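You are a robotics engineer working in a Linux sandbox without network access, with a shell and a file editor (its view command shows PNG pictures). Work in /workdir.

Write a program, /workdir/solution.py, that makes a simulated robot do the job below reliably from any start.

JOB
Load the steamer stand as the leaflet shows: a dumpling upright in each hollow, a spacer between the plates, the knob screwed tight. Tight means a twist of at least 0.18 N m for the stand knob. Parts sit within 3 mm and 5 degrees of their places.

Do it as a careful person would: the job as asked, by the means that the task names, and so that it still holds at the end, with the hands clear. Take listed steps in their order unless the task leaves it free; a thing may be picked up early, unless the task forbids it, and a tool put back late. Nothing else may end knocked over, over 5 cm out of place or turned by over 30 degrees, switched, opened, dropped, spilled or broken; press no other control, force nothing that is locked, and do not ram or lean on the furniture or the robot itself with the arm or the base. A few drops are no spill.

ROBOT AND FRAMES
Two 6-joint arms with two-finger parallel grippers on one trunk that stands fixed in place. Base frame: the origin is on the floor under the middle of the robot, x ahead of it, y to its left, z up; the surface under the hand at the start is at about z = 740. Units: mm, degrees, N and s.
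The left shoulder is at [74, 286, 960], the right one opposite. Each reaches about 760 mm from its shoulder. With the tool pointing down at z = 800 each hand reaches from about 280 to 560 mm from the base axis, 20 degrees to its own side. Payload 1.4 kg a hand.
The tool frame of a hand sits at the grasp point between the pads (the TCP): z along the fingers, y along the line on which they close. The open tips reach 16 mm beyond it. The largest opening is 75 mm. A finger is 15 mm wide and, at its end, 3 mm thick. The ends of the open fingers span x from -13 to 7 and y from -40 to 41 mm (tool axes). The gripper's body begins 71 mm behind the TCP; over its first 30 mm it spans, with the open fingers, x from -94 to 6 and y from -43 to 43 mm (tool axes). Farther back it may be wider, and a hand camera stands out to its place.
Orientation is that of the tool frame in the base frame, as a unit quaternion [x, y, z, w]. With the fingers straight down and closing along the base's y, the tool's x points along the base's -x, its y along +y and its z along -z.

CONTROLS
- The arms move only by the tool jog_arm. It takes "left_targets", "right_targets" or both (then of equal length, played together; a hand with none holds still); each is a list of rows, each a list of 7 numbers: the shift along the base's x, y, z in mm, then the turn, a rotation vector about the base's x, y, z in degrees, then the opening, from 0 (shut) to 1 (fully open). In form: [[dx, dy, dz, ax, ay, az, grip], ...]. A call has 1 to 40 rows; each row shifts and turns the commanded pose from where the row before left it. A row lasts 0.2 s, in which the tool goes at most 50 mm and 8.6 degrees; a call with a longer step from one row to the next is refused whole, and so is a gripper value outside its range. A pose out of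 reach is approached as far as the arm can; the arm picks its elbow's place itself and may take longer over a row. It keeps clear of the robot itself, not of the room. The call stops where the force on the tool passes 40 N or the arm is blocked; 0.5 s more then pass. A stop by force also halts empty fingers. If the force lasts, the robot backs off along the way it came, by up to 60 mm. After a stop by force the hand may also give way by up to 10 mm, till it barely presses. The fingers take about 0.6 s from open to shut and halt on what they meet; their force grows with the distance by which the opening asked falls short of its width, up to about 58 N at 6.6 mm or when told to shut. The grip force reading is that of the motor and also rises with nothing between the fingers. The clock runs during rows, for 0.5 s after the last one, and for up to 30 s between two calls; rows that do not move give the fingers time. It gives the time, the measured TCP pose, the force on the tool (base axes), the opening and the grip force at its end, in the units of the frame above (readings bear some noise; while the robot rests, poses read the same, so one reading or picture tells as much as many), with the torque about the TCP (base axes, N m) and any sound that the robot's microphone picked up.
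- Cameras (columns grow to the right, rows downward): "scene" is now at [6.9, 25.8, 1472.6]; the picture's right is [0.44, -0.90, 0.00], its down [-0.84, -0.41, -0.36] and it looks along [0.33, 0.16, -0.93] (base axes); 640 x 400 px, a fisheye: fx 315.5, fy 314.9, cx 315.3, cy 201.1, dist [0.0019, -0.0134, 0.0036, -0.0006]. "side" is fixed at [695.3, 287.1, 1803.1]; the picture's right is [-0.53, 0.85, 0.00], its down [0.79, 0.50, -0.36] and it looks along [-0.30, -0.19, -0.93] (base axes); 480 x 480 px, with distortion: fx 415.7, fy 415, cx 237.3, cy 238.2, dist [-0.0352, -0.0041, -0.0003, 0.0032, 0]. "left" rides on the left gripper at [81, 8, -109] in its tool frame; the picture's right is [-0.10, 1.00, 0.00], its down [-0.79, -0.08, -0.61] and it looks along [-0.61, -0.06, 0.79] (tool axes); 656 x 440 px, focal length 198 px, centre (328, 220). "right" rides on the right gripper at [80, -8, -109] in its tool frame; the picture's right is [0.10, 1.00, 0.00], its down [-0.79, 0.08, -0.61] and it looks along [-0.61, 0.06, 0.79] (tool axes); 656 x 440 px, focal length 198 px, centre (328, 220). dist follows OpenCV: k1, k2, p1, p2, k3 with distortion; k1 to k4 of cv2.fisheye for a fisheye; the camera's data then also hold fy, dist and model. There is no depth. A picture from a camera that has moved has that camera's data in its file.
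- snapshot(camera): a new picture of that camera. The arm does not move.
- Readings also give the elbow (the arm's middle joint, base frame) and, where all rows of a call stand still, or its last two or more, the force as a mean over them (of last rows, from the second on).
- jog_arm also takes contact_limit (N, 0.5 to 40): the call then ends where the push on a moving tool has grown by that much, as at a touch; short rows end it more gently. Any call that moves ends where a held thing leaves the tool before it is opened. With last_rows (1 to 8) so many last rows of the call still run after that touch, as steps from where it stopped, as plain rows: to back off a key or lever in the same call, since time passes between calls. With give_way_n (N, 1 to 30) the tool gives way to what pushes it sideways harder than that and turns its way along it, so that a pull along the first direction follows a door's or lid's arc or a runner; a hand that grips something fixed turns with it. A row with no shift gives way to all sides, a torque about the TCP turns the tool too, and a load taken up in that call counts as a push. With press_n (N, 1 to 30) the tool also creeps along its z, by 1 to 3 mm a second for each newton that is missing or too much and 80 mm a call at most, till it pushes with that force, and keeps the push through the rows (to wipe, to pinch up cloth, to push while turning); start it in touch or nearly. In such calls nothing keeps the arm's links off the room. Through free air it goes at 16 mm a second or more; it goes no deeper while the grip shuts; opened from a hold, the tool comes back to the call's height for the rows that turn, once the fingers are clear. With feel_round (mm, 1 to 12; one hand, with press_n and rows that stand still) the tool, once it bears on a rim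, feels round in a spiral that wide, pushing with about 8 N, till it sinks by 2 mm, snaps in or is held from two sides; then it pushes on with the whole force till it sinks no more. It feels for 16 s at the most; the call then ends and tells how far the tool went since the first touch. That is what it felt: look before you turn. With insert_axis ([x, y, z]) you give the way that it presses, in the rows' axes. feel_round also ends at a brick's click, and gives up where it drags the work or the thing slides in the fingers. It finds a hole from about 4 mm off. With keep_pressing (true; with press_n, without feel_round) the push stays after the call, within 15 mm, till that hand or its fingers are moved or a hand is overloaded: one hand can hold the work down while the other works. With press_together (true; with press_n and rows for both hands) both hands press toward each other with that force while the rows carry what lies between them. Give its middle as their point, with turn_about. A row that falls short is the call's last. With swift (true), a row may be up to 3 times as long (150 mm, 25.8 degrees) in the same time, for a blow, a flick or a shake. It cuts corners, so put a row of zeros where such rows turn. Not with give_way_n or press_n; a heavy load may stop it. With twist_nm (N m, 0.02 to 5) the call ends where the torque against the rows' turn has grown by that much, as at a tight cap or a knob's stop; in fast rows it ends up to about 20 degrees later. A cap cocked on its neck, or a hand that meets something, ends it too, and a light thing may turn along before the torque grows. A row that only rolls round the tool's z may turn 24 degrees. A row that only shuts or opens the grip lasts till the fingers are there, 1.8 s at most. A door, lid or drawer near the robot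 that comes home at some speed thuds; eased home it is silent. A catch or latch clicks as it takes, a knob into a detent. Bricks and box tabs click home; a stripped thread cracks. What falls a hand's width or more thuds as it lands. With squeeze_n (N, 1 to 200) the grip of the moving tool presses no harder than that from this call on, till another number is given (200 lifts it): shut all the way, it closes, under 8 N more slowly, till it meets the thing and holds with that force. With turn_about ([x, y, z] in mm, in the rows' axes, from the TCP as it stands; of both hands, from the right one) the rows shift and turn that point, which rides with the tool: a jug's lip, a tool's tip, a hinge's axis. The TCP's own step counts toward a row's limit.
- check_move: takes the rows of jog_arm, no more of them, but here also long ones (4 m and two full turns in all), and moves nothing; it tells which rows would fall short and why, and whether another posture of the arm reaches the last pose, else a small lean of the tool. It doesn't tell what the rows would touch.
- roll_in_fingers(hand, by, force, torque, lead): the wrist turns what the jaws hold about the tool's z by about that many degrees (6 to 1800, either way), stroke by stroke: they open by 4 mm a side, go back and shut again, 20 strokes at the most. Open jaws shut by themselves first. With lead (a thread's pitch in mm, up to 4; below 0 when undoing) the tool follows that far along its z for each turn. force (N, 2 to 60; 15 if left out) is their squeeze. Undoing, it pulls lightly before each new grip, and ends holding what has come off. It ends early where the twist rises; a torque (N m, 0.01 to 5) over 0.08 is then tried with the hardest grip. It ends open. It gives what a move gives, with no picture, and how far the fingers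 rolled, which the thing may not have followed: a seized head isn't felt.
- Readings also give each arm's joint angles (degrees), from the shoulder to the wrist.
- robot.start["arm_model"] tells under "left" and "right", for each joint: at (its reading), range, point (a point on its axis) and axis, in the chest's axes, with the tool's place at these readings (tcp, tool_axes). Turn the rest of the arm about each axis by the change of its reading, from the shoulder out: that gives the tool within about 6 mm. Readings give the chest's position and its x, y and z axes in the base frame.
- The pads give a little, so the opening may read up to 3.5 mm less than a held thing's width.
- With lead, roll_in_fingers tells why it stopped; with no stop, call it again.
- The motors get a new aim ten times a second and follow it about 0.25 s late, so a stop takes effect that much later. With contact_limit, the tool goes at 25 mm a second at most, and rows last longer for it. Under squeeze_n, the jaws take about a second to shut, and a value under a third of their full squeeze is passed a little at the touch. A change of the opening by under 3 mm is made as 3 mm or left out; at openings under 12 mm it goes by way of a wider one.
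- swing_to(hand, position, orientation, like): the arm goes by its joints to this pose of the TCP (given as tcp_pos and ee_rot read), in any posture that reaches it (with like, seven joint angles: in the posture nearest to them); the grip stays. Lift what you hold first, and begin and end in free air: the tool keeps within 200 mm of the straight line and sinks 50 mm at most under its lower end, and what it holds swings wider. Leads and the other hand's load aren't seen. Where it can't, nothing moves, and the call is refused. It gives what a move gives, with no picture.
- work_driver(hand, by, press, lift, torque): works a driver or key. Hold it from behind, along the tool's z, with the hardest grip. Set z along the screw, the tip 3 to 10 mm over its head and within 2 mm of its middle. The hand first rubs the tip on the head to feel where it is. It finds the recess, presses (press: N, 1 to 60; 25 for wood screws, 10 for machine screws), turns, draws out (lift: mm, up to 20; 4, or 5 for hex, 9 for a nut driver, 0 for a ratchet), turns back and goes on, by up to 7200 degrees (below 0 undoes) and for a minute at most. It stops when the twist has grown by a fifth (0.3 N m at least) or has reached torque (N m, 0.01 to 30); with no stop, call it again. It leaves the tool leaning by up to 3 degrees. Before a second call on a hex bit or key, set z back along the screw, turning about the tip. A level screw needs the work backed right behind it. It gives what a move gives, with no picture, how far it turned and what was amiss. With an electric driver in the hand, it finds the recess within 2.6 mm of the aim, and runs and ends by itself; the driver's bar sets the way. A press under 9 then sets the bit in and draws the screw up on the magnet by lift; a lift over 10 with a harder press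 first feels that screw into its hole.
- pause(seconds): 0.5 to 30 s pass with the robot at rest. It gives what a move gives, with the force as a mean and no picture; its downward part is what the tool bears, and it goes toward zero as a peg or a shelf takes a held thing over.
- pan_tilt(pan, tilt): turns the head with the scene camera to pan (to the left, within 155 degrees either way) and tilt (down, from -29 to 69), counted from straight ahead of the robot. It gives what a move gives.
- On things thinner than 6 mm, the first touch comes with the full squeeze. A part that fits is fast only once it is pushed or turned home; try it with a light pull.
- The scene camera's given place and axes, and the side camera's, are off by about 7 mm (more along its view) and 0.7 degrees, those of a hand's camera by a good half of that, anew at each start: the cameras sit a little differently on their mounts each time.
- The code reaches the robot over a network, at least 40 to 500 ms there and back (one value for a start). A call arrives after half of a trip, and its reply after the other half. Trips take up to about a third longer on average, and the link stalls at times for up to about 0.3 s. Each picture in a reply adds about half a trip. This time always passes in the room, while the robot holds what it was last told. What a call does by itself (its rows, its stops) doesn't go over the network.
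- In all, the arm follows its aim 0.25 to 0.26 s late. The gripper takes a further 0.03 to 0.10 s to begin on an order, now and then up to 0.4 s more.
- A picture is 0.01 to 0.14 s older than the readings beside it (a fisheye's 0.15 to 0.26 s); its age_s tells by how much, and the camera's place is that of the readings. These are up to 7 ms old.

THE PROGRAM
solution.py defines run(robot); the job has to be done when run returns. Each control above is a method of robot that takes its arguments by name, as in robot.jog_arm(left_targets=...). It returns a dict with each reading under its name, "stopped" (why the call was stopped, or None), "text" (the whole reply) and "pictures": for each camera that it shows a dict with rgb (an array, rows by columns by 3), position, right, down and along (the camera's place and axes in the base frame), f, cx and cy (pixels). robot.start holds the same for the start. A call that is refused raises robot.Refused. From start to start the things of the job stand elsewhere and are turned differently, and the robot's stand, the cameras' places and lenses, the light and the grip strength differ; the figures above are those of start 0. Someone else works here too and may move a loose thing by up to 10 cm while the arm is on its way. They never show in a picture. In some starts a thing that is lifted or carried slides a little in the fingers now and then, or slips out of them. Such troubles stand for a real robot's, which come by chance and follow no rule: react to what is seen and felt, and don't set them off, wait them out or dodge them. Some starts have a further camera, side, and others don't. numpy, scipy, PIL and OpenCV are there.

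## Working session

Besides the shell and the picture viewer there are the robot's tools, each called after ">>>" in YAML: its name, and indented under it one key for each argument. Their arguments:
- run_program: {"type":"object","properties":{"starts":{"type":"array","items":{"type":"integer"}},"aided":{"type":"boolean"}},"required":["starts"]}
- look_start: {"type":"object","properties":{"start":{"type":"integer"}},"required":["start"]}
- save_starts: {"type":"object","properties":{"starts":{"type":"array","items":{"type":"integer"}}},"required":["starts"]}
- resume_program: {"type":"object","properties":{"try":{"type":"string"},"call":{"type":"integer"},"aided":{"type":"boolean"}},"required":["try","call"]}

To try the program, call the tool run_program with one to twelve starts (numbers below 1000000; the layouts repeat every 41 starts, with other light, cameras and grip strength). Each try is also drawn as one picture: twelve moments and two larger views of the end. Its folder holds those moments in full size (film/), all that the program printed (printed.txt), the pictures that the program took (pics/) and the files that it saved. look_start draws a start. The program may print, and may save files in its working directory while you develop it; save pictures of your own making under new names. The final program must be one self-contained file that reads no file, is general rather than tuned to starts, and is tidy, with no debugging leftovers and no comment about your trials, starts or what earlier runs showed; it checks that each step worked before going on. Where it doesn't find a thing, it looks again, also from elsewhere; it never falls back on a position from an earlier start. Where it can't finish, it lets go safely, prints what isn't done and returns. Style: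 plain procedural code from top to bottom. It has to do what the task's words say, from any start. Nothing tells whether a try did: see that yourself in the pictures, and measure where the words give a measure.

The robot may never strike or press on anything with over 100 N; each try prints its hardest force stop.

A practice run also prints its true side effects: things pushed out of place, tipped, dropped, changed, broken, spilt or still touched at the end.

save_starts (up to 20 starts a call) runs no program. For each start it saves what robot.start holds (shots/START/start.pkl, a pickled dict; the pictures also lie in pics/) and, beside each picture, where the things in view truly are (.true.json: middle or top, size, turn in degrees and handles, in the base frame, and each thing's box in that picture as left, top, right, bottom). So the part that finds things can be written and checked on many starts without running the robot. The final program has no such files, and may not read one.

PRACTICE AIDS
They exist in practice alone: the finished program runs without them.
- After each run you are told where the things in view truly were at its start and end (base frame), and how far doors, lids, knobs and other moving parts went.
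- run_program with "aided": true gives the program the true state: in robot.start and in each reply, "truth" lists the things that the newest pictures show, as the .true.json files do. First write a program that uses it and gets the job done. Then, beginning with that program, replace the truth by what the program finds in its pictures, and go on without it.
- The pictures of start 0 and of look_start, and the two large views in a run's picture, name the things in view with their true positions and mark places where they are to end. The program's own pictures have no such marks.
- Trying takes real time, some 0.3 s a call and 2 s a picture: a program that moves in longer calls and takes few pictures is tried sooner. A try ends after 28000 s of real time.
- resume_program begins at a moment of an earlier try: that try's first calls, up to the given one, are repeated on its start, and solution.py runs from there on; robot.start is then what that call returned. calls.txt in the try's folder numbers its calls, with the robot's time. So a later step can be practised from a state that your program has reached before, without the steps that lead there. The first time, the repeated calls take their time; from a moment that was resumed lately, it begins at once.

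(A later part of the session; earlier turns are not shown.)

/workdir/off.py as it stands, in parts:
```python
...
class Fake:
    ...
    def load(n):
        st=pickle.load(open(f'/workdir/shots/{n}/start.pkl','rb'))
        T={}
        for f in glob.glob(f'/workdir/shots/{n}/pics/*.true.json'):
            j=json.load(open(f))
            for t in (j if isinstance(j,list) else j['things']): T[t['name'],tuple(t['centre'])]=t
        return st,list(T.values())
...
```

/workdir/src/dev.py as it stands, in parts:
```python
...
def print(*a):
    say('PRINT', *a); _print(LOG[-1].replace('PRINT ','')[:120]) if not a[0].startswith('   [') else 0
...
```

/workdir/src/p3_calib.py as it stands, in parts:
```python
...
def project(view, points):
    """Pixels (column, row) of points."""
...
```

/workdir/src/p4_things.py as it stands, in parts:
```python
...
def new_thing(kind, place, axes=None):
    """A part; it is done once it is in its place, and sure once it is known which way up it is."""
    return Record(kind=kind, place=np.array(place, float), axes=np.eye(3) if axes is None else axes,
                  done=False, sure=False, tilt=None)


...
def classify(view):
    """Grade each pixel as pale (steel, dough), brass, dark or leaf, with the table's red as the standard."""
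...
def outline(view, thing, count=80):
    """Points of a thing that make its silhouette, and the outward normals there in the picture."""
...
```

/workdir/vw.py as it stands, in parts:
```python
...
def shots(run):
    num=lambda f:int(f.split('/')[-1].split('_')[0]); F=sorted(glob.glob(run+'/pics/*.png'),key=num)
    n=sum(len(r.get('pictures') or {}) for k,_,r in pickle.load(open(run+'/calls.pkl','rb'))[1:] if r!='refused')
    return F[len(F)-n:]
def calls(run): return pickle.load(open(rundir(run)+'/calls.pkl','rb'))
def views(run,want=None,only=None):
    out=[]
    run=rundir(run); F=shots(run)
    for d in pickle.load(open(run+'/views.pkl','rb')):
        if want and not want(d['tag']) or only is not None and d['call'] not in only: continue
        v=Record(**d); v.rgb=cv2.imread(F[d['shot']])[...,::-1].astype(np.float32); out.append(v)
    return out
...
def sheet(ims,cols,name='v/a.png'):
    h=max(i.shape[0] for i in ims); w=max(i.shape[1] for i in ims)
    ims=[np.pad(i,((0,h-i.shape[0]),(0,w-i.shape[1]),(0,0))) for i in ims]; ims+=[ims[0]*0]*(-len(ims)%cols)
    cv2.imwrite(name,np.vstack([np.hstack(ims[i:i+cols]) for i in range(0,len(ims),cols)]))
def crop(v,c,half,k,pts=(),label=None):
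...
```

View /workdir/v/a.png

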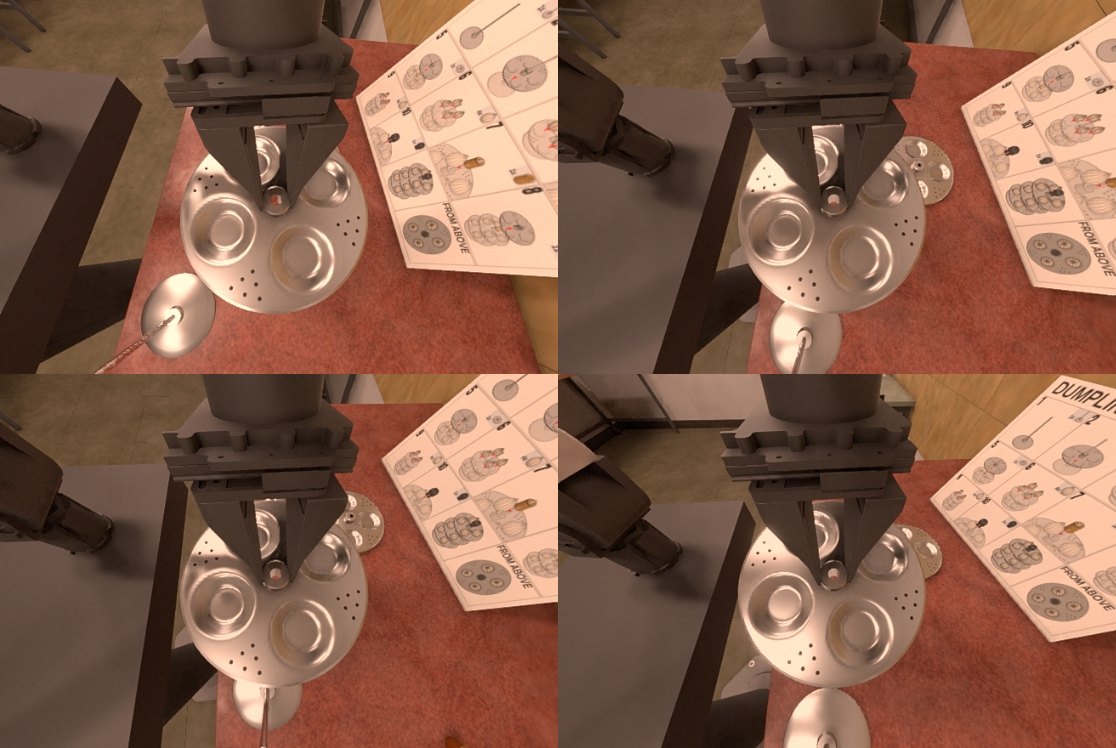

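```bash
cd /workdir; grep -n "^def " src/p4_things.py src/p3_calib.py | cut -c1-150; python3 - <<'EOF'
import re
s=open('/workdir/src/p4_things.py').read()
for n in ['grade','fit_outline','outline','in_sight']:
    for m in re.finditer(r'^def \w*%s\w*\(.*?(?=\n\n\n|\Z)'%n,s,re.S|re.M): print(m[0],'\n')
EOF
```

```text
src/p4_things.py:28:def surface_points(kind, around):
src/p4_things.py:32:def distance_table(kind):
src/p4_things.py:44:def new_thing(kind, place, axes=None):
src/p4_things.py:50:def on_thing(thing, points):
src/p4_things.py:54:def surface_distance(thing, points):
src/p4_things.py:59:def lean_of(thing):
src/p4_things.py:63:def waist_of(thing):
src/p4_things.py:67:def support_height(kind, places):
src/p4_things.py:78:def resting(kind, place, axes=np.eye(3)):
src/p4_things.py:84:def with_rod(things):
src/p4_things.py:88:def hand_blocks(side, width):
src/p4_things.py:102:def ramp(value, zero, one):
src/p4_things.py:106:def classify(view):
src/p4_things.py:120:def paint(mask, view, points, border):
src/p4_things.py:126:def in_sight(view, others):
src/p4_things.py:140:def outline(view, thing, count=80):
src/p4_things.py:154:def moved(thing, change, pivot):
src/p4_things.py:160:def pixel_slopes(view, points, freedom, pivot):
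src/p4_things.py:166:def fit_outline(view, thing, freedom, others=(), pivot=None):
src/p4_things.py:198:def fit_holes(view, plate, freedom, others=(), search=6.0, yaws=np.arange(-45, 45, 1.0)):
src/p4_things.py:228:def fit_pleats(view, dumpling, shifts, others=(), squash=np.eye(3)):
src/p4_things.py:248:def square(half, step=0.75):
src/p4_things.py:258:def resting_axes(kind, step):
src/p4_things.py:264:def identify(view, kind, place, others):
src/p4_things.py:283:def edges_of(patch):
src/p4_things.py:288:def filled_patch(points):
src/p4_things.py:297:def dumpling_patterns():
src/p4_things.py:318:def facing(view, place):
src/p4_things.py:325:def edge_fields(view, patches):
src/p4_things.py:334:def bare_floors(view, place):
src/p4_things.py:345:def match_dumpling(view, waists):
src/p4_things.py:356:def sight_dumpling(view, waist, reach):
src/p4_things.py:364:def dumpling_from(sightings, waist, axis=None):
src/p4_things.py:380:def scan_for_dumpling(view, plate, known):
src/p4_things.py:391:def find_shapes(view, kind, middle, half, others=(), level=TABLE):
src/p4_things.py:417:def plan_value(cells, points):
src/p4_things.py:422:def distance_from(cells):
src/p4_things.py:426:def largest_patch(cells):
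src/p4_things.py:431:def filled(polygon):
src/p4_things.py:436:def head_view(pan=10, tilt=55):
src/p4_things.py:445:def map_fixtures(view):
src/p3_calib.py:5:def camera_axes(picture):
src/p3_calib.py:9:def fisheye_radius(view, angle):
src/p3_calib.py:14:def project(view, points):
src/p3_calib.py:25:def rays(view, pixels):
src/p3_calib.py:35:def on_level(view, directions, z):
src/p3_calib.py:40:def sample(image, pixels, outside=np.nan):
src/p3_calib.py:47:def level_grid(middle, half, step, z):
src/p3_calib.py:54:def new_view(camera):
src/p3_calib.py:68:def lens_pose(arm, errors, place, axes):
src/p3_calib.py:74:def table_mask(view):
src/p3_calib.py:80:def find_marks(view):
src/p3_calib.py:107:def mark_places(view):
src/p3_calib.py:111:def match_marks(places, looks, other_places, other_looks, gate):
src/p3_calib.py:131:def marks_and_slopes(view, which):
src/p3_calib.py:140:def nudge_view(view, change):
src/p3_calib.py:144:def align_views(views):
src/p3_calib.py:175:def reframe(place, axes, frame):
src/p3_calib.py:181:def fit_arms(free_frame=False):
src/p3_calib.py:213:def remember_marks(view):
src/p3_calib.py:223:def locate_view(view, gate):
src/p3_calib.py:241:def look(arm):
src/p3_calib.py:260:def view_tool_pose(arm, view):
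src/p3_calib.py:265:def swing(arm, q):
src/p3_calib.py:276:def survey_pose(arm, inward, distance, z, heading, tilt):
src/p3_calib.py:281:def calibrate():
def fit_outline(view, thing, freedom, others=(), pivot=None):
    """Move a thing till its silhouette fits. Returns it, the share of the outline in sight, and the share of that which fits."""
    pivot = thing.place if pivot is None else pivot
    mask, grade = in_sight(view, list(others)), view.grades[thing.kind].astype(np.float32)
    scale = view.focal[0] / length(thing.place - view.place)
    amounts = np.zeros(len(freedom))
    for reach in (12, 6, 3, 1.5, 1.5):
        points, normals = outline(view, moved(thing, amounts @ freedom, pivot))
        span = int(2 * min(reach, 0.7 * RADIUS[thing.kind]) * scale) + 7
        along = np.arange(-span, span + 1) / 2
        lines = project(view, points)[:, None] + along[:, None] * normals[:, None]
        values, clear = sample(grade, lines, 0), sample(mask, lines, 0) > 0.9
        sums = np.pad(np.cumsum(values, 1), ((0, 0), (1, 0))) / 5
        inside, outside = sums[:, 5:-5] - sums[:, :-10], sums[:, 10:] - sums[:, 5:-5]
        usable = np.lib.stride_tricks.sliding_window_view(clear, 10, axis=1).all(-1)
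        where = along[4:-5] + 0.25
        best = np.argmax((inside - outside) * usable - 0.15 * abs(where) / along[-1], 1)[:, None]
        contrast = np.take_along_axis((inside - outside) * usable, best, 1)[:, 0]
        miss = where[best[:, 0]] + 2.5 * (np.take_along_axis(inside + outside, best, 1)[:, 0] - 1).clip(-0.3, 0.3)
        slope = np.einsum("nk,nkf->nf", normals, pixel_slopes(view, points, freedom, pivot))
        start, left = amounts, miss
        for tolerance in (reach * scale, 0.5 * reach * scale, 0.3 * reach * scale + 0.3):
            weight = ramp(contrast, 0.3, 0.55) / (1 + (left / tolerance) ** 2)
            amounts = np.linalg.solve(slope.T * weight @ slope + np.eye(len(freedom)), slope.T * weight @ (miss + slope @ start))
            left = miss - slope @ (amounts - start)
    seen = usable[:, len(where) // 2]
    fits = seen & (contrast > 0.35) & (abs(left) < 0.8 + 0.9 * scale)
    found = moved(thing, amounts @ freedom, pivot)
    found.misfit = (np.where(fits, abs(left) / (0.8 + 0.9 * scale), 1) @ seen + 1) / (seen.sum() + 1)
    return found, seen.mean(), fits.sum() / max(seen.sum(), 1) 

def outline(view, thing, count=80):
    """Points of a thing that make its silhouette, and the outward normals there in the picture."""
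    cloud = on_thing(thing, CLOUDS[thing.kind])
    pixels = project(view, cloud)
    loop = cv2.convexHull(pixels.astype(np.float32), returnPoints=False).ravel()
    steps = pixels[np.roll(loop, -1)] - pixels[loop]
    run = np.r_[0, np.cumsum(length(steps))]
    at = np.interp((np.arange(count) + 0.5) / count * run[-1], run, np.arange(len(run)))
    edge = np.minimum(at.astype(int), len(loop) - 1)
    points = cloud[loop][edge] + (at - edge)[:, None] * (cloud[np.roll(loop, -1)] - cloud[loop])[edge]
    real = surface_distance(thing, points) < 0.5
    return points[real], (unit(steps)[edge] @ np.array([[0, -1], [1, 0]]))[real] 

def fit_outline(view, thing, freedom, others=(), pivot=None):
    """Move a thing till its silhouette fits. Returns it, the share of the outline in sight, and the share of that which fits."""
    pivot = thing.place if pivot is None else pivot
    mask, grade = in_sight(view, list(others)), view.grades[thing.kind].astype(np.float32)
    scale = view.focal[0] / length(thing.place - view.place)
    amounts = np.zeros(len(freedom))
    for reach in (12, 6, 3, 1.5, 1.5):
        points, normals = outline(view, moved(thing, amounts @ freedom, pivot))
        span = int(2 * min(reach, 0.7 * RADIUS[thing.kind]) * scale) + 7
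        along = np.arange(-span, span + 1) / 2
        lines = project(view, points)[:, None] + along[:, None] * normals[:, None]
        values, clear = sample(grade, lines, 0), sample(mask, lines, 0) > 0.9
        sums = np.pad(np.cumsum(values, 1), ((0, 0), (1, 0))) / 5
        inside, outside = sums[:, 5:-5] - sums[:, :-10], sums[:, 10:] - sums[:, 5:-5]
        usable = np.lib.stride_tricks.sliding_window_view(clear, 10, axis=1).all(-1)
        where = along[4:-5] + 0.25
        best = np.argmax((inside - outside) * usable - 0.15 * abs(where) / along[-1], 1)[:, None]
        contrast = np.take_along_axis((inside - outside) * usable, best, 1)[:, 0]
        miss = where[best[:, 0]] + 2.5 * (np.take_along_axis(inside + outside, best, 1)[:, 0] - 1).clip(-0.3, 0.3)
        slope = np.einsum("nk,nkf->nf", normals, pixel_slopes(view, points, freedom, pivot))
        start, left = amounts, miss
        for tolerance in (reach * scale, 0.5 * reach * scale, 0.3 * reach * scale + 0.3):
            weight = ramp(contrast, 0.3, 0.55) / (1 + (left / tolerance) ** 2)
            amounts = np.linalg.solve(slope.T * weight @ slope + np.eye(len(freedom)), slope.T * weight @ (miss + slope @ start))
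            left = miss - slope @ (amounts - start)
    seen = usable[:, len(where) // 2]
    fits = seen & (contrast > 0.35) & (abs(left) < 0.8 + 0.9 * scale)
    found = moved(thing, amounts @ freedom, pivot)
    found.misfit = (np.where(fits, abs(left) / (0.8 + 0.9 * scale), 1) @ seen + 1) / (seen.sum() + 1)
    return found, seen.mean(), fits.sum() / max(seen.sum(), 1) 

def in_sight(view, others):
    """1 where a pixel shows neither the gripper nor one of these things."""
    mask = np.ones(view.rgb.shape[:2], np.float32)
    if view.camera in HANDS:
        place, axes = view.tool
        for block in hand_blocks(W.arms[view.camera].side, view.width)[:7]:
            paint(mask, view, place + block.reshape(-1, 3) @ axes.T, 2)
    for other in with_rod(others):
        points = on_thing(other, CLOUDS[other.kind][::3])
        if ((points - view.place) @ view.axes[:, 2]).min() > 15:
            paint(mask, view, points, 1)
    return mask 
```

```bash
cd /workdir; sed -n 100,119p src/p4_things.py; sed -n 54,80p src/p3_calib.py; cat > /tmp/a.py <<'EOF'
exec(open('/workdir/vw.py').read())
V=views('048_start88',only=[85,89,91])
ims=[]
P=np.array([0,0,0.])
import re
C=calls('048_start88')
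T=[t for t in C[85][2]['truth'] if t['name']=='steamer stand'][0]
P=np.array([*T['centre'][:2],740.])-[2.7,4.2,0]; print(P)
for v in V:
    classify(v); st=new_thing('stand',P); pts,_=outline(v,st); c=project(v,P[None])[0]
    ims.append(crop(v,c,60,3,[project(v,pts)]))
for v in V:
    c=project(v,P[None])[0]; v.rgb=np.dstack([v.grades['stand']]*3).astype('f4')*255; ims.append(crop(v,c,60,3))
sheet(ims,3)
EOF
python3 /tmp/a.py 2>&1 | tail -3
```

```text
# ---------------------------------------------------------------- seeing the parts

def ramp(value, zero, one):
    return np.clip((value - zero) / (one - zero), 0, 1)


def classify(view):
    """Grade each pixel as pale (steel, dough), brass, dark or leaf, with the table's red as the standard."""
    table = table_mask(view) > 0
    standard = np.median(view.rgb[table], 0) if table.sum() > 2000 else np.float32([110, 62, 53])
    red, green, blue = np.moveaxis(cv2.GaussianBlur(view.rgb, (0, 0), 0.5) * np.float32([110, 62, 53]) / standard + 0.5, -1, 0)
    dark = ramp(np.maximum(red, green), 78, 36)
    leaf = ramp(red / green, 0.98, 0.74) * ramp(blue / green, 0.85, 0.7)
    pale = ramp(green / red, 0.66, 0.88) * (1 - leaf)
    brass = ramp(blue / green, 0.72, 0.4) * ramp(red / green, 1.0, 1.15)
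    view.grades = {"leaf": leaf, "spacer": brass, "knob": np.maximum(dark, pale * ramp(green, 110, 80)),
                   "plate": pale, "stand": pale, "dumpling": pale * (1 - dark),
                   "table": 1 - np.maximum.reduce([pale, brass, dark, leaf])}


def new_view(camera):
    """Take a picture, with the camera's pose as far as the readings tell it."""
    picture = W.robot.snapshot(camera=camera)["pictures"][camera]
    view = Record(camera=camera, rgb=picture["rgb"].astype(np.float32), lens=picture,
                  focal=np.array([picture["f"], picture.get("fy", picture["f"])]),
                  centre=np.array([picture["cx"], picture["cy"]]) - 0.5,
                  place=np.array(picture["position"], float), axes=camera_axes(picture))
    if camera in HANDS:
        arm = W.arms[camera]
        view.joints, view.width = (arm.q, arm.way, sum(gravity_torques(arm, arm.q))), arm.width
        view.place, view.axes = lens_pose(arm, arm.errors, *tool_pose(arm))
    return view


def lens_pose(arm, errors, place, axes):
    return place + axes @ (arm.lens + errors[4, :3]), axes @ turn(errors[4, 3:]) @ arm.lens_axes


# ---------------------------------------------------------------- calibration on the table top

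def table_mask(view):
    red, green, blue = np.moveaxis(cv2.GaussianBlur(view.rgb, (0, 0), 1.2) + 4, -1, 0)
    mask = (red > 1.25 * green) & (blue > 0.62 * green) & (red > 25)
    return cv2.morphologyEx(mask.astype(np.uint8), cv2.MORPH_OPEN, np.ones((3, 3)))


def find_marks(view):
[306.3  41.8 740. ]
```

View /workdir/v/a.png

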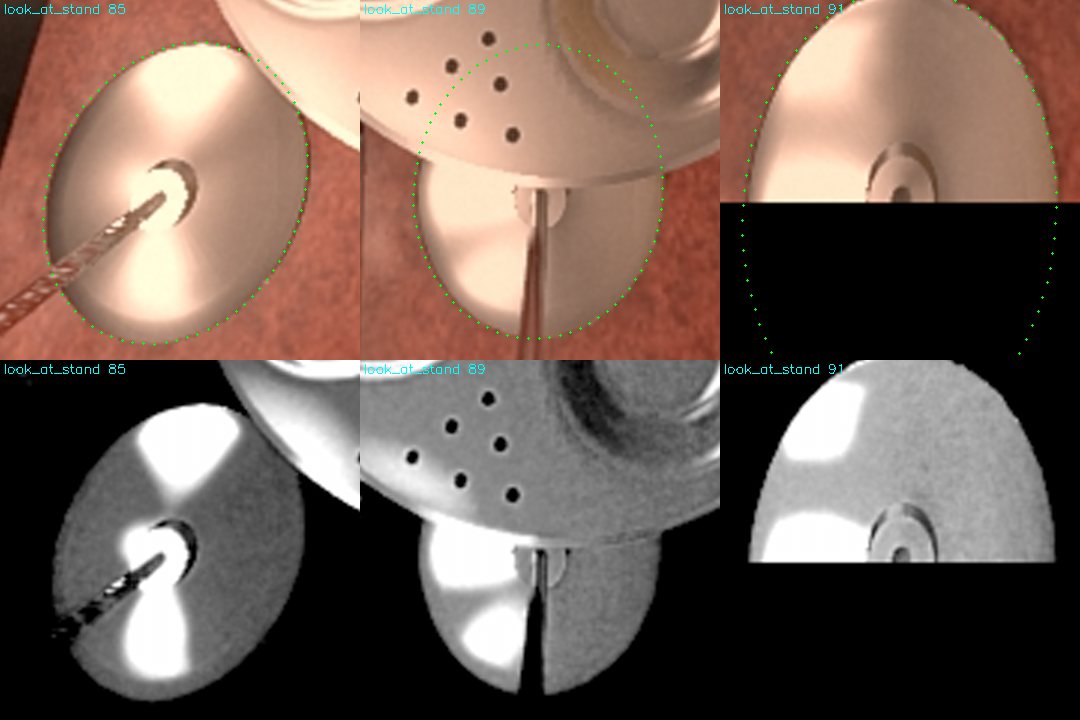

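```bash
cd /workdir; grep -n "table_mask" src/p*.py | cut -c1-170; cat > /tmp/a.py <<'EOF'
exec(open('/workdir/vw.py').read())
def stats(rgb):
    red, green, blue = np.moveaxis(cv2.GaussianBlur(rgb, (0, 0), 1.2) + 4, -1, 0)
    ratio=red/green
    m0=(ratio>1.25)&(blue>.62*green)&(red>25)
    op=lambda m:cv2.morphologyEx(m.astype(np.uint8), cv2.MORPH_OPEN, np.ones((3, 3)))>0
    m0=op(m0)
    if m0.sum()<2000: return None
    p=np.percentile(ratio[m0],95); m1=m0&(ratio>.7*p)
    s0=np.median(rgb[m0],0); s1=np.median(rgb[m1],0)
    return s0[0]/s0[1],s1[0]/s1[1],p,m1.sum()/m0.sum(),s0[0],s1[0]
for run in sorted(glob.glob('/workdir/runs/04[78]_*')):
    F=shots(run); D=pickle.load(open(run+'/views.pkl','rb')); out=''
    for cam in ('left','right'):
        d=[x for x in D if x['camera']==cam][::4]
        S=np.array([s for s in (stats(cv2.imread(F[x['shot']])[::2,::2,::-1].astype('f4')) for x in d) if s])
        out+=' | %s old %s new %s kept %.2f'%(cam[0],np.percentile(S[:,0],[0,10,50,100]),np.percentile(S[:,1],[0,10,50,100]),np.median(S[:,3]))
    print(run[-8:],out)
EOF
python3 /tmp/a.py 2>&1 | tail -30
```

```text
src/p3_calib.py:74:def table_mask(view):
src/p3_calib.py:88:    valid = sample(cv2.erode(table_mask(view), np.ones((5, 5))).astype(np.float32), pixels, 0) > 0.99
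src/p4_things.py:108:    table = table_mask(view) > 0
_start17  | l old [1.71 1.74 1.76 1.82] new [1.74 1.75 1.77 1.83] kept 0.96 | r old [1.74 1.74 1.77 1.8 ] new [1.72 1.75 1.79 1.8 ] kept 0.98
_start19  | l old [1.59 1.65 1.7  1.77] new [1.59 1.65 1.7  1.77] kept 1.00 | r old [1.57 1.69 1.76 1.8 ] new [1.57 1.69 1.77 1.8 ] kept 0.99
_start21  | l old [1.66 1.69 1.72 1.79] new [1.66 1.69 1.73 1.79] kept 0.99 | r old [1.73 1.74 1.76 1.78] new [1.73 1.74 1.77 1.78] kept 0.97
_start22  | l old [1.66 1.68 1.71 1.83] new [1.66 1.68 1.71 1.83] kept 1.00 | r old [1.69 1.71 1.75 1.81] new [1.69 1.71 1.75 1.81] kept 0.99
_start23  | l old [1.63 1.67 1.77 1.84] new [1.65 1.69 1.78 1.83] kept 0.96 | r old [1.67 1.68 1.73 1.8 ] new [1.67 1.68 1.74 1.8 ] kept 0.99
_start42  | l old [1.66 1.68 1.72 1.78] new [1.66 1.68 1.72 1.78] kept 1.00 | r old [1.58 1.6  1.62 1.69] new [1.58 1.6  1.62 1.69] kept 1.00
_start43  | l old [1.65 1.66 1.68 1.73] new [1.65 1.66 1.68 1.73] kept 1.00 | r old [1.7  1.71 1.75 1.83] new [1.7  1.73 1.75 1.83] kept 0.96
_start46  | l old [1.64 1.67 1.75 1.85] new [1.64 1.68 1.75 1.85] kept 0.98 | r old [1.66 1.66 1.67 1.74] new [1.66 1.66 1.67 1.74] kept 1.00
_start55  | l old [1.59 1.69 1.76 1.82] new [1.59 1.69 1.76 1.84] kept 0.99 | r old [1.59 1.63 1.68 1.78] new [1.59 1.63 1.68 1.78] kept 1.00
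_start59  | l old [1.61 1.68 1.74 1.82] new [1.61 1.68 1.75 1.82] kept 0.99 | r old [1.58 1.62 1.77 1.8 ] new [1.58 1.62 1.77 1.8 ] kept 0.98
_start63  | l old [1.59 1.64 1.71 1.8 ] new [1.59 1.64 1.72 1.8 ] kept 0.99 | r old [1.58 1.68 1.75 1.79] new [1.58 1.68 1.76 1.8 ] kept 0.96
7_start9  | l old [1.56 1.72 1.79 1.85] new [1.56 1.74 1.79 1.85] kept 0.97 | r old [1.63 1.65 1.68 1.71] new [1.63 1.65 1.68 1.71] kept 1.00
_start82  | l old [1.71 1.75 1.78 1.84] new [1.72 1.76 1.8  1.84] kept 0.97 | r old [1.59 1.68 1.8  1.88] new [1.59 1.68 1.8  1.88] kept 0.95
_start83  | l old [1.78 1.81 1.87 1.95] new [1.78 1.82 1.88 1.94] kept 0.90 | r old [1.74 1.8  1.82 1.9 ] new [1.77 1.8  1.82 1.93] kept 0.98
_start84  | l old [1.72 1.73 1.76 1.83] new [1.72 1.75 1.77 1.83] kept 0.98 | r old [1.61 1.62 1.68 1.76] new [1.61 1.62 1.68 1.76] kept 1.00
_start85  | l old [1.44 1.57 1.67 1.75] new [1.44 1.58 1.67 1.75] kept 1.00 | r old [1.75 1.76 1.76 1.78] new [1.76 1.76 1.78 1.78] kept 0.98
Traceback (most recent call last):
  File "/tmp/a.py", line 17, in <module>
    out+=' | %s old %s new %s kept %.2f'%(cam[0],np.percentile(S[:,0],[0,10,50,100]),np.percentile(S[:,1],[0,10,50,100]),np.median(S[:,3]))
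                                                               ~^^^^^
IndexError: too many indices for array: array is 1-dimensional, but 2 were indexed
```

```bash
cd /workdir; sed -i "s/runs\/04\[78\]_\*')):/runs\/048_*'))[4:]+sorted(glob.glob('\/workdir\/runs\/053_*')):/; s/        out+=' | %s old/        if not len(S): out+=' | none %d'%len(d); continue\n        out+=' | %s old/" /tmp/a.py; python3 /tmp/a.py 2>&1 | tail -30
```

```text
_start86  | l old [1.68 1.71 1.74 1.84] new [1.68 1.71 1.76 1.86] kept 0.98 | none 0
_start87  | l old [1.75 1.77 1.83 1.94] new [1.75 1.78 1.84 1.92] kept 0.94 | r old [1.8  1.8  1.8  1.84] new [1.8  1.81 1.82 1.84] kept 0.94
_start88  | l old [1.76 1.81 1.88 2.37] new [2.28 2.35 2.5  2.6 ] kept 0.29 | r old [1.66 1.73 1.77 1.85] new [1.66 1.73 1.79 1.85] kept 0.96
_start89  | l old [1.59 1.62 1.68 1.75] new [1.59 1.62 1.68 1.75] kept 1.00 | r old [1.68 1.7  1.73 1.78] new [1.68 1.7  1.73 1.78] kept 1.00
_start90  | l old [1.67 1.72 1.76 1.83] new [1.7  1.72 1.76 1.85] kept 0.98 | r old [1.72 1.76 1.8  1.88] new [1.76 1.76 1.8  1.9 ] kept 0.94
_start92  | l old [1.69 1.73 1.78 1.86] new [1.69 1.73 1.79 1.86] kept 0.98 | r old [1.85 1.86 1.88 1.91] new [1.87 1.87 1.88 1.89] kept 0.94
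_start93  | l old [1.74 1.78 1.84 1.91] new [1.74 1.78 1.85 1.89] kept 0.98 | r old [1.62 1.66 1.74 1.83] new [1.62 1.66 1.74 1.85] kept 0.99
_start94  | l old [1.64 1.66 1.72 1.8 ] new [1.64 1.66 1.72 1.8 ] kept 1.00 | r old [1.57 1.66 1.71 1.77] new [1.57 1.66 1.71 1.77] kept 1.00
start100  | l old [1.71 1.72 1.73 1.74] new [1.71 1.72 1.73 1.74] kept 0.99 | r old [1.66 1.68 1.73 1.77] new [1.66 1.68 1.73 1.77] kept 0.99
start101  | l old [1.7  1.7  1.72 1.73] new [1.7  1.7  1.72 1.73] kept 1.00 | r old [1.71 1.73 1.77 1.84] new [1.71 1.73 1.79 1.85] kept 0.93
start102  | none 0 | r old [1.73 1.73 1.79 1.84] new [1.73 1.74 1.79 1.85] kept 0.98
start103  | l old [1.7 1.7 1.7 1.7] new [1.7 1.7 1.7 1.7] kept 1.00 | r old [1.66 1.68 1.71 1.79] new [1.66 1.68 1.71 1.79] kept 0.98
start104  | l old [1.75 1.75 1.76 1.77] new [1.76 1.76 1.77 1.77] kept 0.97 | r old [1.66 1.67 1.72 1.75] new [1.66 1.67 1.72 1.75] kept 1.00
start105  | none 0 | r old [1.64 1.66 1.7  1.74] new [1.64 1.66 1.7  1.74] kept 1.00
_start95  | none 0 | r old [1.68 1.69 1.74 1.77] new [1.68 1.69 1.74 1.77] kept 1.00
_start96  | none 0 | r old [1.71 1.72 1.75 1.81] new [1.72 1.72 1.77 1.81] kept 0.94
_start97  | l old [1.79 1.79 1.8  1.81] new [1.8  1.8  1.81 1.81] kept 0.94 | r old [1.67 1.69 1.74 1.75] new [1.67 1.69 1.74 1.75] kept 0.98
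_start99  | none 0 | r old [1.6  1.6  1.65 1.69] new [1.6  1.6  1.66 1.69] kept 1.00
```

```bash
cd /workdir; ls shots | wc -l; ls shots | sort -n | tr '\n' ' '; ls -d runs/* | sed 's/.*start//' | sort -nu | tr '\n' ' '; ls runs/048_start88/pics | head -8
```

```text
25
0 1 2 3 4 5 6 7 8 9 10 11 12 13 14 15 16 17 18 19 20 21 22 23 24 0 1 2 3 4 5 6 7 8 9 10 11 12 13 14 15 16 17 18 19 20 21 22 23 24 41 42 43 46 47 48 50 51 53 54 55 57 58 59 60 61 62 63 64 65 82 83 84 85 86 87 88 89 90 92 93 94 95 96 97 99 100 101 102 103 104 105 106 147 000_left.json
000_left.png
000_right.json
000_right.png
000_scene.json
000_scene.png
000_side.json
000_side.png
```

>>> save_starts:
  starts: [410,411,412,413,414,415,416,417,418,419,420,421,422,423,424,425,426,427,428,429]

```text
shots/410: start.pkl, pics/000_scene.true.json, pics/000_right.true.json, pics/000_left.true.json, pics/000_side.true.json
shots/411: start.pkl, pics/000_scene.true.json, pics/000_right.true.json, pics/000_left.true.json, pics/000_side.true.json
shots/412: start.pkl, pics/000_scene.true.json, pics/000_right.true.json, pics/000_left.true.json, pics/000_side.true.json
shots/413: start.pkl, pics/000_scene.true.json, pics/000_right.true.json, pics/000_left.true.json, pics/000_side.true.json
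shots/414: start.pkl, pics/000_scene.true.json, pics/000_right.true.json, pics/000_left.true.json, pics/000_side.true.json
shots/415: start.pkl, pics/000_scene.true.json, pics/000_right.true.json, pics/000_left.true.json, pics/000_side.true.json
shots/416: start.pkl, pics/000_scene.true.json, pics/000_right.true.json, pics/000_left.true.json, pics/000_side.true.json
shots/417: start.pkl, pics/000_scene.true.json, pics/000_right.true.json, pics/000_left.true.json, pics/000_side.true.json
shots/418: start.pkl, pics/000_scene.true.json, pics/000_right.true.json, pics/000_left.true.json, pics/000_side.true.json
shots/419: start.pkl, pics/000_scene.true.json, pics/000_right.true.json, pics/000_left.true.json, pics/000_side.true.json
shots/420: start.pkl, pics/000_scene.true.json, pics/000_right.true.json, pics/000_left.true.json, pics/000_side.true.json
shots/421: start.pkl, pics/000_scene.true.json, pics/000_right.true.json, pics/000_left.true.json, pics/000_side.true.json
shots/422: start.pkl, pics/000_scene.true.json, pics/000_right.true.json, pics/000_left.true.json, pics/000_side.true.json
shots/423: start.pkl, pics/000_scene.true.json, pics/000_right.true.json, pics/000_left.true.json, pics/000_side.true.json
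shots/424: start.pkl, pics/000_scene.true.json, pics/000_right.true.json, pics/000_left.true.json, pics/000_side.true.json
shots/425: start.pkl, pics/000_scene.true.json, pics/000_right.true.json, pics/000_left.true.json, pics/000_side.true.json
shots/426: start.pkl, pics/000_scene.true.json, pics/000_right.true.json, pics/000_left.true.json, pics/000_side.true.json
shots/427: start.pkl, pics/000_scene.true.json, pics/000_right.true.json, pics/000_left.true.json, pics/000_side.true.json
shots/428: start.pkl, pics/000_scene.true.json, pics/000_right.true.json, pics/000_left.true.json, pics/000_side.true.json
shots/429: start.pkl, pics/000_scene.true.json, pics/000_right.true.json, pics/000_left.true.json, pics/000_side.true.json
```

>>> save_starts:
  starts: [455,456,457,458,459,460,461,462,463,464,465,466,467,468,469,470,471,472,473,474]

```text
shots/455: start.pkl, pics/000_scene.true.json, pics/000_right.true.json, pics/000_left.true.json, pics/000_side.true.json
shots/456: start.pkl, pics/000_scene.true.json, pics/000_right.true.json, pics/000_left.true.json, pics/000_side.true.json
shots/457: start.pkl, pics/000_scene.true.json, pics/000_right.true.json, pics/000_left.true.json, pics/000_side.true.json
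shots/458: start.pkl, pics/000_scene.true.json, pics/000_right.true.json, pics/000_left.true.json, pics/000_side.true.json
shots/459: start.pkl, pics/000_scene.true.json, pics/000_right.true.json, pics/000_left.true.json, pics/000_side.true.json
shots/460: start.pkl, pics/000_scene.true.json, pics/000_right.true.json, pics/000_left.true.json, pics/000_side.true.json
shots/461: start.pkl, pics/000_scene.true.json, pics/000_right.true.json, pics/000_left.true.json, pics/000_side.true.json
shots/462: start.pkl, pics/000_scene.true.json, pics/000_right.true.json, pics/000_left.true.json, pics/000_side.true.json
shots/463: start.pkl, pics/000_scene.true.json, pics/000_right.true.json, pics/000_left.true.json, pics/000_side.true.json
shots/464: start.pkl, pics/000_scene.true.json, pics/000_right.true.json, pics/000_left.true.json, pics/000_side.true.json
shots/465: start.pkl, pics/000_scene.true.json, pics/000_right.true.json, pics/000_left.true.json, pics/000_side.true.json
shots/466: start.pkl, pics/000_scene.true.json, pics/000_right.true.json, pics/000_left.true.json, pics/000_side.true.json
shots/467: start.pkl, pics/000_scene.true.json, pics/000_right.true.json, pics/000_left.true.json, pics/000_side.true.json
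shots/468: start.pkl, pics/000_scene.true.json, pics/000_right.true.json, pics/000_left.true.json, pics/000_side.true.json
shots/469: start.pkl, pics/000_scene.true.json, pics/000_right.true.json, pics/000_left.true.json, pics/000_side.true.json
shots/470: start.pkl, pics/000_scene.true.json, pics/000_right.true.json, pics/000_left.true.json, pics/000_side.true.json
shots/471: start.pkl, pics/000_scene.true.json, pics/000_right.true.json, pics/000_left.true.json, pics/000_side.true.json
shots/472: start.pkl, pics/000_scene.true.json, pics/000_right.true.json, pics/000_left.true.json, pics/000_side.true.json
shots/473: start.pkl, pics/000_scene.true.json, pics/000_right.true.json, pics/000_left.true.json, pics/000_side.true.json
shots/474: start.pkl, pics/000_scene.true.json, pics/000_right.true.json, pics/000_left.true.json, pics/000_side.true.json
```

>>> save_starts:
  starts: [492,493,494,495,496,497,498,499,500,501,502,503,504,505,506,507,508,509,510,511]

```text
shots/492: start.pkl, pics/000_scene.true.json, pics/000_right.true.json, pics/000_left.true.json, pics/000_side.true.json
shots/493: start.pkl, pics/000_scene.true.json, pics/000_right.true.json, pics/000_left.true.json, pics/000_side.true.json
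shots/494: start.pkl, pics/000_scene.true.json, pics/000_right.true.json, pics/000_left.true.json, pics/000_side.true.json
shots/495: start.pkl, pics/000_scene.true.json, pics/000_right.true.json, pics/000_left.true.json, pics/000_side.true.json
shots/496: start.pkl, pics/000_scene.true.json, pics/000_right.true.json, pics/000_left.true.json, pics/000_side.true.json
shots/497: start.pkl, pics/000_scene.true.json, pics/000_right.true.json, pics/000_left.true.json, pics/000_side.true.json
shots/498: start.pkl, pics/000_scene.true.json, pics/000_right.true.json, pics/000_left.true.json, pics/000_side.true.json
shots/499: start.pkl, pics/000_scene.true.json, pics/000_right.true.json, pics/000_left.true.json, pics/000_side.true.json
shots/500: start.pkl, pics/000_scene.true.json, pics/000_right.true.json, pics/000_left.true.json, pics/000_side.true.json
shots/501: start.pkl, pics/000_scene.true.json, pics/000_right.true.json, pics/000_left.true.json, pics/000_side.true.json
shots/502: start.pkl, pics/000_scene.true.json, pics/000_right.true.json, pics/000_left.true.json, pics/000_side.true.json
shots/503: start.pkl, pics/000_scene.true.json, pics/000_right.true.json, pics/000_left.true.json, pics/000_side.true.json
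shots/504: start.pkl, pics/000_scene.true.json, pics/000_right.true.json, pics/000_left.true.json, pics/000_side.true.json
shots/505: start.pkl, pics/000_scene.true.json, pics/000_right.true.json, pics/000_left.true.json, pics/000_side.true.json
shots/506: start.pkl, pics/000_scene.true.json, pics/000_right.true.json, pics/000_left.true.json, pics/000_side.true.json
shots/507: start.pkl, pics/000_scene.true.json, pics/000_right.true.json, pics/000_left.true.json, pics/000_side.true.json
shots/508: start.pkl, pics/000_scene.true.json, pics/000_right.true.json, pics/000_left.true.json, pics/000_side.true.json
shots/509: start.pkl, pics/000_scene.true.json, pics/000_right.true.json, pics/000_left.true.json, pics/000_side.true.json
shots/510: start.pkl, pics/000_scene.true.json, pics/000_right.true.json, pics/000_left.true.json, pics/000_side.true.json
shots/511: start.pkl, pics/000_scene.true.json, pics/000_right.true.json, pics/000_left.true.json, pics/000_side.true.json
```

>>> save_starts:
  starts: [537,538,539,540,541,542,543,544,545,546,547,548,549,550,551,552,553,554,555,556]

```text
shots/537: start.pkl, pics/000_scene.true.json, pics/000_right.true.json, pics/000_left.true.json, pics/000_side.true.json
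shots/538: start.pkl, pics/000_scene.true.json, pics/000_right.true.json, pics/000_left.true.json, pics/000_side.true.json
shots/539: start.pkl, pics/000_scene.true.json, pics/000_right.true.json, pics/000_left.true.json, pics/000_side.true.json
shots/540: start.pkl, pics/000_scene.true.json, pics/000_right.true.json, pics/000_left.true.json, pics/000_side.true.json
shots/541: start.pkl, pics/000_scene.true.json, pics/000_right.true.json, pics/000_left.true.json, pics/000_side.true.json
shots/542: start.pkl, pics/000_scene.true.json, pics/000_right.true.json, pics/000_left.true.json, pics/000_side.true.json
shots/543: start.pkl, pics/000_scene.true.json, pics/000_right.true.json, pics/000_left.true.json, pics/000_side.true.json
shots/544: start.pkl, pics/000_scene.true.json, pics/000_right.true.json, pics/000_left.true.json, pics/000_side.true.json
shots/545: start.pkl, pics/000_scene.true.json, pics/000_right.true.json, pics/000_left.true.json, pics/000_side.true.json
shots/546: start.pkl, pics/000_scene.true.json, pics/000_right.true.json, pics/000_left.true.json, pics/000_side.true.json
shots/547: start.pkl, pics/000_scene.true.json, pics/000_right.true.json, pics/000_left.true.json, pics/000_side.true.json
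shots/548: start.pkl, pics/000_scene.true.json, pics/000_right.true.json, pics/000_left.true.json, pics/000_side.true.json
shots/549: start.pkl, pics/000_scene.true.json, pics/000_right.true.json, pics/000_left.true.json, pics/000_side.true.json
shots/550: start.pkl, pics/000_scene.true.json, pics/000_right.true.json, pics/000_left.true.json, pics/000_side.true.json
shots/551: start.pkl, pics/000_scene.true.json, pics/000_right.true.json, pics/000_left.true.json, pics/000_side.true.json
shots/552: start.pkl, pics/000_scene.true.json, pics/000_right.true.json, pics/000_left.true.json, pics/000_side.true.json
shots/553: start.pkl, pics/000_scene.true.json, pics/000_right.true.json, pics/000_left.true.json, pics/000_side.true.json
shots/554: start.pkl, pics/000_scene.true.json, pics/000_right.true.json, pics/000_left.true.json, pics/000_side.true.json
shots/555: start.pkl, pics/000_scene.true.json, pics/000_right.true.json, pics/000_left.true.json, pics/000_side.true.json
shots/556: start.pkl, pics/000_scene.true.json, pics/000_right.true.json, pics/000_left.true.json, pics/000_side.true.json
```

```bash
cd /workdir
cat > casts.py <<'EOF'
exec(open('/workdir/vw.py').read())
import json,os
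dirs={}
for d in sorted(glob.glob('/workdir/runs/*_start*'))+sorted(glob.glob('/workdir/shots/*')):
    s=int(d.split('start')[-1] if 'runs' in d else d.split('/')[-1])
    if os.path.exists(d+'/pics/000_left.png'): dirs[s]=d
def load(s,cam): return cv2.imread(dirs[s]+'/pics/000_%s.png'%cam)[...,::-1].astype('f4')
def table_colour(rgb):
    b=cv2.GaussianBlur(rgb,(0,0),1.5)[::2,::2].reshape(-1,3)+2; b=b[(b[:,0]>30)&(b.max(1)<245)]
    r=b[:,0]/b[:,1]; m=r>.8*np.percentile(r,97)
    return np.median(b[m],0)
if __name__=='__main__':
    print(len(dirs))
    for cam in ('scene','left','right'):
        S=sorted(dirs); C=np.array([table_colour(load(s,cam)) for s in S]); M=np.array([load(s,cam).mean() for s in S])
        for name,x in (('r/g',C[:,0]/C[:,1]),('b/g',C[:,2]/C[:,1]),('mean',M)):
            o=np.argsort(x); print(cam,name,np.percentile(x,[5,50,95]),'low',[(S[i],round(float(x[i]),2)) for i in o[:4]],'high',[(S[i],round(float(x[i]),2)) for i in o[-4:]])
EOF
python3 casts.py 2>&1 | tail -12
```

```text
149
scene r/g [1.66 1.76 1.87] low [(3, 1.62), (10, 1.63), (99, 1.64), (494, 1.64)] high [(60, 1.92), (464, 1.92), (57, 1.99), (423, 2.23)]
scene b/g [0.79 0.86 0.91] low [(423, 0.74), (537, 0.76), (547, 0.77), (93, 0.77)] high [(509, 0.92), (455, 0.93), (10, 0.93), (42, 0.93)]
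scene mean [ 71.01  80.33 100.19] low [(18, 48.38), (16, 65.83), (411, 67.84), (92, 68.84)] high [(416, 103.49), (8, 103.65), (61, 108.51), (427, 112.07)]
left r/g [1.61 1.73 1.85] low [(64, 1.54), (15, 1.56), (10, 1.57), (470, 1.59)] high [(537, 1.89), (429, 1.95), (551, 1.98), (88, 2.39)]
left b/g [0.79 0.86 0.92] low [(88, 0.69), (429, 0.75), (542, 0.77), (461, 0.78)] high [(53, 0.94), (10, 0.94), (89, 0.94), (41, 0.96)]
left mean [67.6  80.62 98.09] low [(428, 61.38), (461, 62.27), (95, 62.98), (13, 65.62)] high [(48, 100.61), (464, 104.23), (97, 105.05), (540, 105.25)]
right r/g [1.62 1.73 1.83] low [(469, 1.51), (106, 1.56), (415, 1.58), (470, 1.6)] high [(547, 1.84), (474, 1.84), (60, 1.86), (411, 1.98)]
right b/g [0.81 0.87 0.92] low [(547, 0.78), (429, 0.78), (0, 0.78), (552, 0.79)] high [(46, 0.94), (106, 0.95), (42, 0.95), (469, 0.97)]
right mean [63.62 79.38 96.73] low [(547, 46.18), (15, 56.95), (538, 59.75), (502, 61.14)] high [(24, 101.46), (8, 101.85), (41, 102.98), (61, 108.74)]
```

```bash
cd /workdir; cat > /tmp/a.py <<'EOF'
exec(open('/workdir/casts.py').read().split("if __name__")[0])
S=sorted(dirs); pick=[]
for cam in ('scene','left','right'):
    N=[];B=[]
    for s in S:
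        im=load(s,cam); g=im.mean(2)
        hp=g-cv2.GaussianBlur(g,(0,0),1.0); N.append(np.median(abs(hp))/g.mean()*100)
        e1=np.hypot(*np.gradient(cv2.GaussianBlur(g,(0,0),.6))); e2=np.hypot(*np.gradient(cv2.GaussianBlur(g,(0,0),2.5)))
        B.append(np.percentile(e1,99.5)/np.percentile(e2,99.5))
    for name,x in (('noise',np.array(N)),('sharp',np.array(B))):
        o=np.argsort(x); print(cam,name,np.percentile(x,[5,50,95]),'low',[(S[i],round(float(x[i]),2)) for i in o[:4]],'high',[(S[i],round(float(x[i]),2)) for i in o[-4:]])
sheet([cv2.resize(bgr(load(s,c),1),(400,260)) for s,c in [(423,'scene'),(88,'left'),(469,'right'),(547,'right'),(18,'scene'),(411,'right')]],3)
EOF
python3 /tmp/a.py 2>&1 | tail -8; grep -n "\.rgb" src/p*.py | cut -c1-190
```

```text
scene noise [0.76 1.07 1.86] low [(61, 0.7), (42, 0.71), (456, 0.72), (85, 0.73)] high [(18, 1.88), (425, 1.93), (468, 1.99), (545, 2.02)]
scene sharp [2.25 2.44 2.7 ] low [(494, 2.19), (506, 2.19), (7, 2.2), (84, 2.2)] high [(537, 2.72), (555, 2.73), (423, 2.78), (502, 2.8)]
left noise [0.85 1.26 2.12] low [(460, 0.69), (411, 0.69), (472, 0.79), (427, 0.8)] high [(465, 2.2), (555, 2.24), (20, 2.29), (543, 2.33)]
left sharp [2.29 2.87 3.57] low [(411, 2.17), (548, 2.19), (472, 2.22), (427, 2.22)] high [(416, 3.75), (496, 3.76), (90, 3.8), (457, 3.95)]
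right noise [0.82 1.2  2.1 ] low [(463, 0.66), (9, 0.72), (3, 0.75), (60, 0.76)] high [(99, 2.22), (510, 2.24), (426, 2.5), (547, 2.84)]
right sharp [2.22 2.72 3.26] low [(9, 1.96), (420, 2.05), (87, 2.07), (15, 2.16)] high [(104, 3.37), (510, 3.37), (466, 3.51), (93, 3.51)]
src/p3_calib.py:75:    red, green, blue = np.moveaxis(cv2.GaussianBlur(view.rgb, (0, 0), 1.2) + 4, -1, 0)
src/p3_calib.py:87:    grey = cv2.GaussianBlur(np.log(view.rgb @ np.float32([0.5, 0.35, 0.15]) + 5), (0, 0), 0.6)
src/p4_things.py:109:    standard = np.median(view.rgb[table], 0) if table.sum() > 2000 else np.float32([110, 62, 53])
src/p4_things.py:110:    red, green, blue = np.moveaxis(cv2.GaussianBlur(view.rgb, (0, 0), 0.5) * np.float32([110, 62, 53]) / standard + 0.5, -1, 0)
src/p4_things.py:128:    mask = np.ones(view.rgb.shape[:2], np.float32)
src/p4_things.py:200:    grey = cv2.GaussianBlur(np.log(view.rgb.mean(2) + 8), (0, 0), 0.5)
src/p4_things.py:231:    grey, mask = np.log(view.rgb.mean(2) + 8), in_sight(view, list(others))
src/p4_things.py:327:    grey, mask = np.log(view.rgb.mean(2) + 8), in_sight(view, held_things(view))
```

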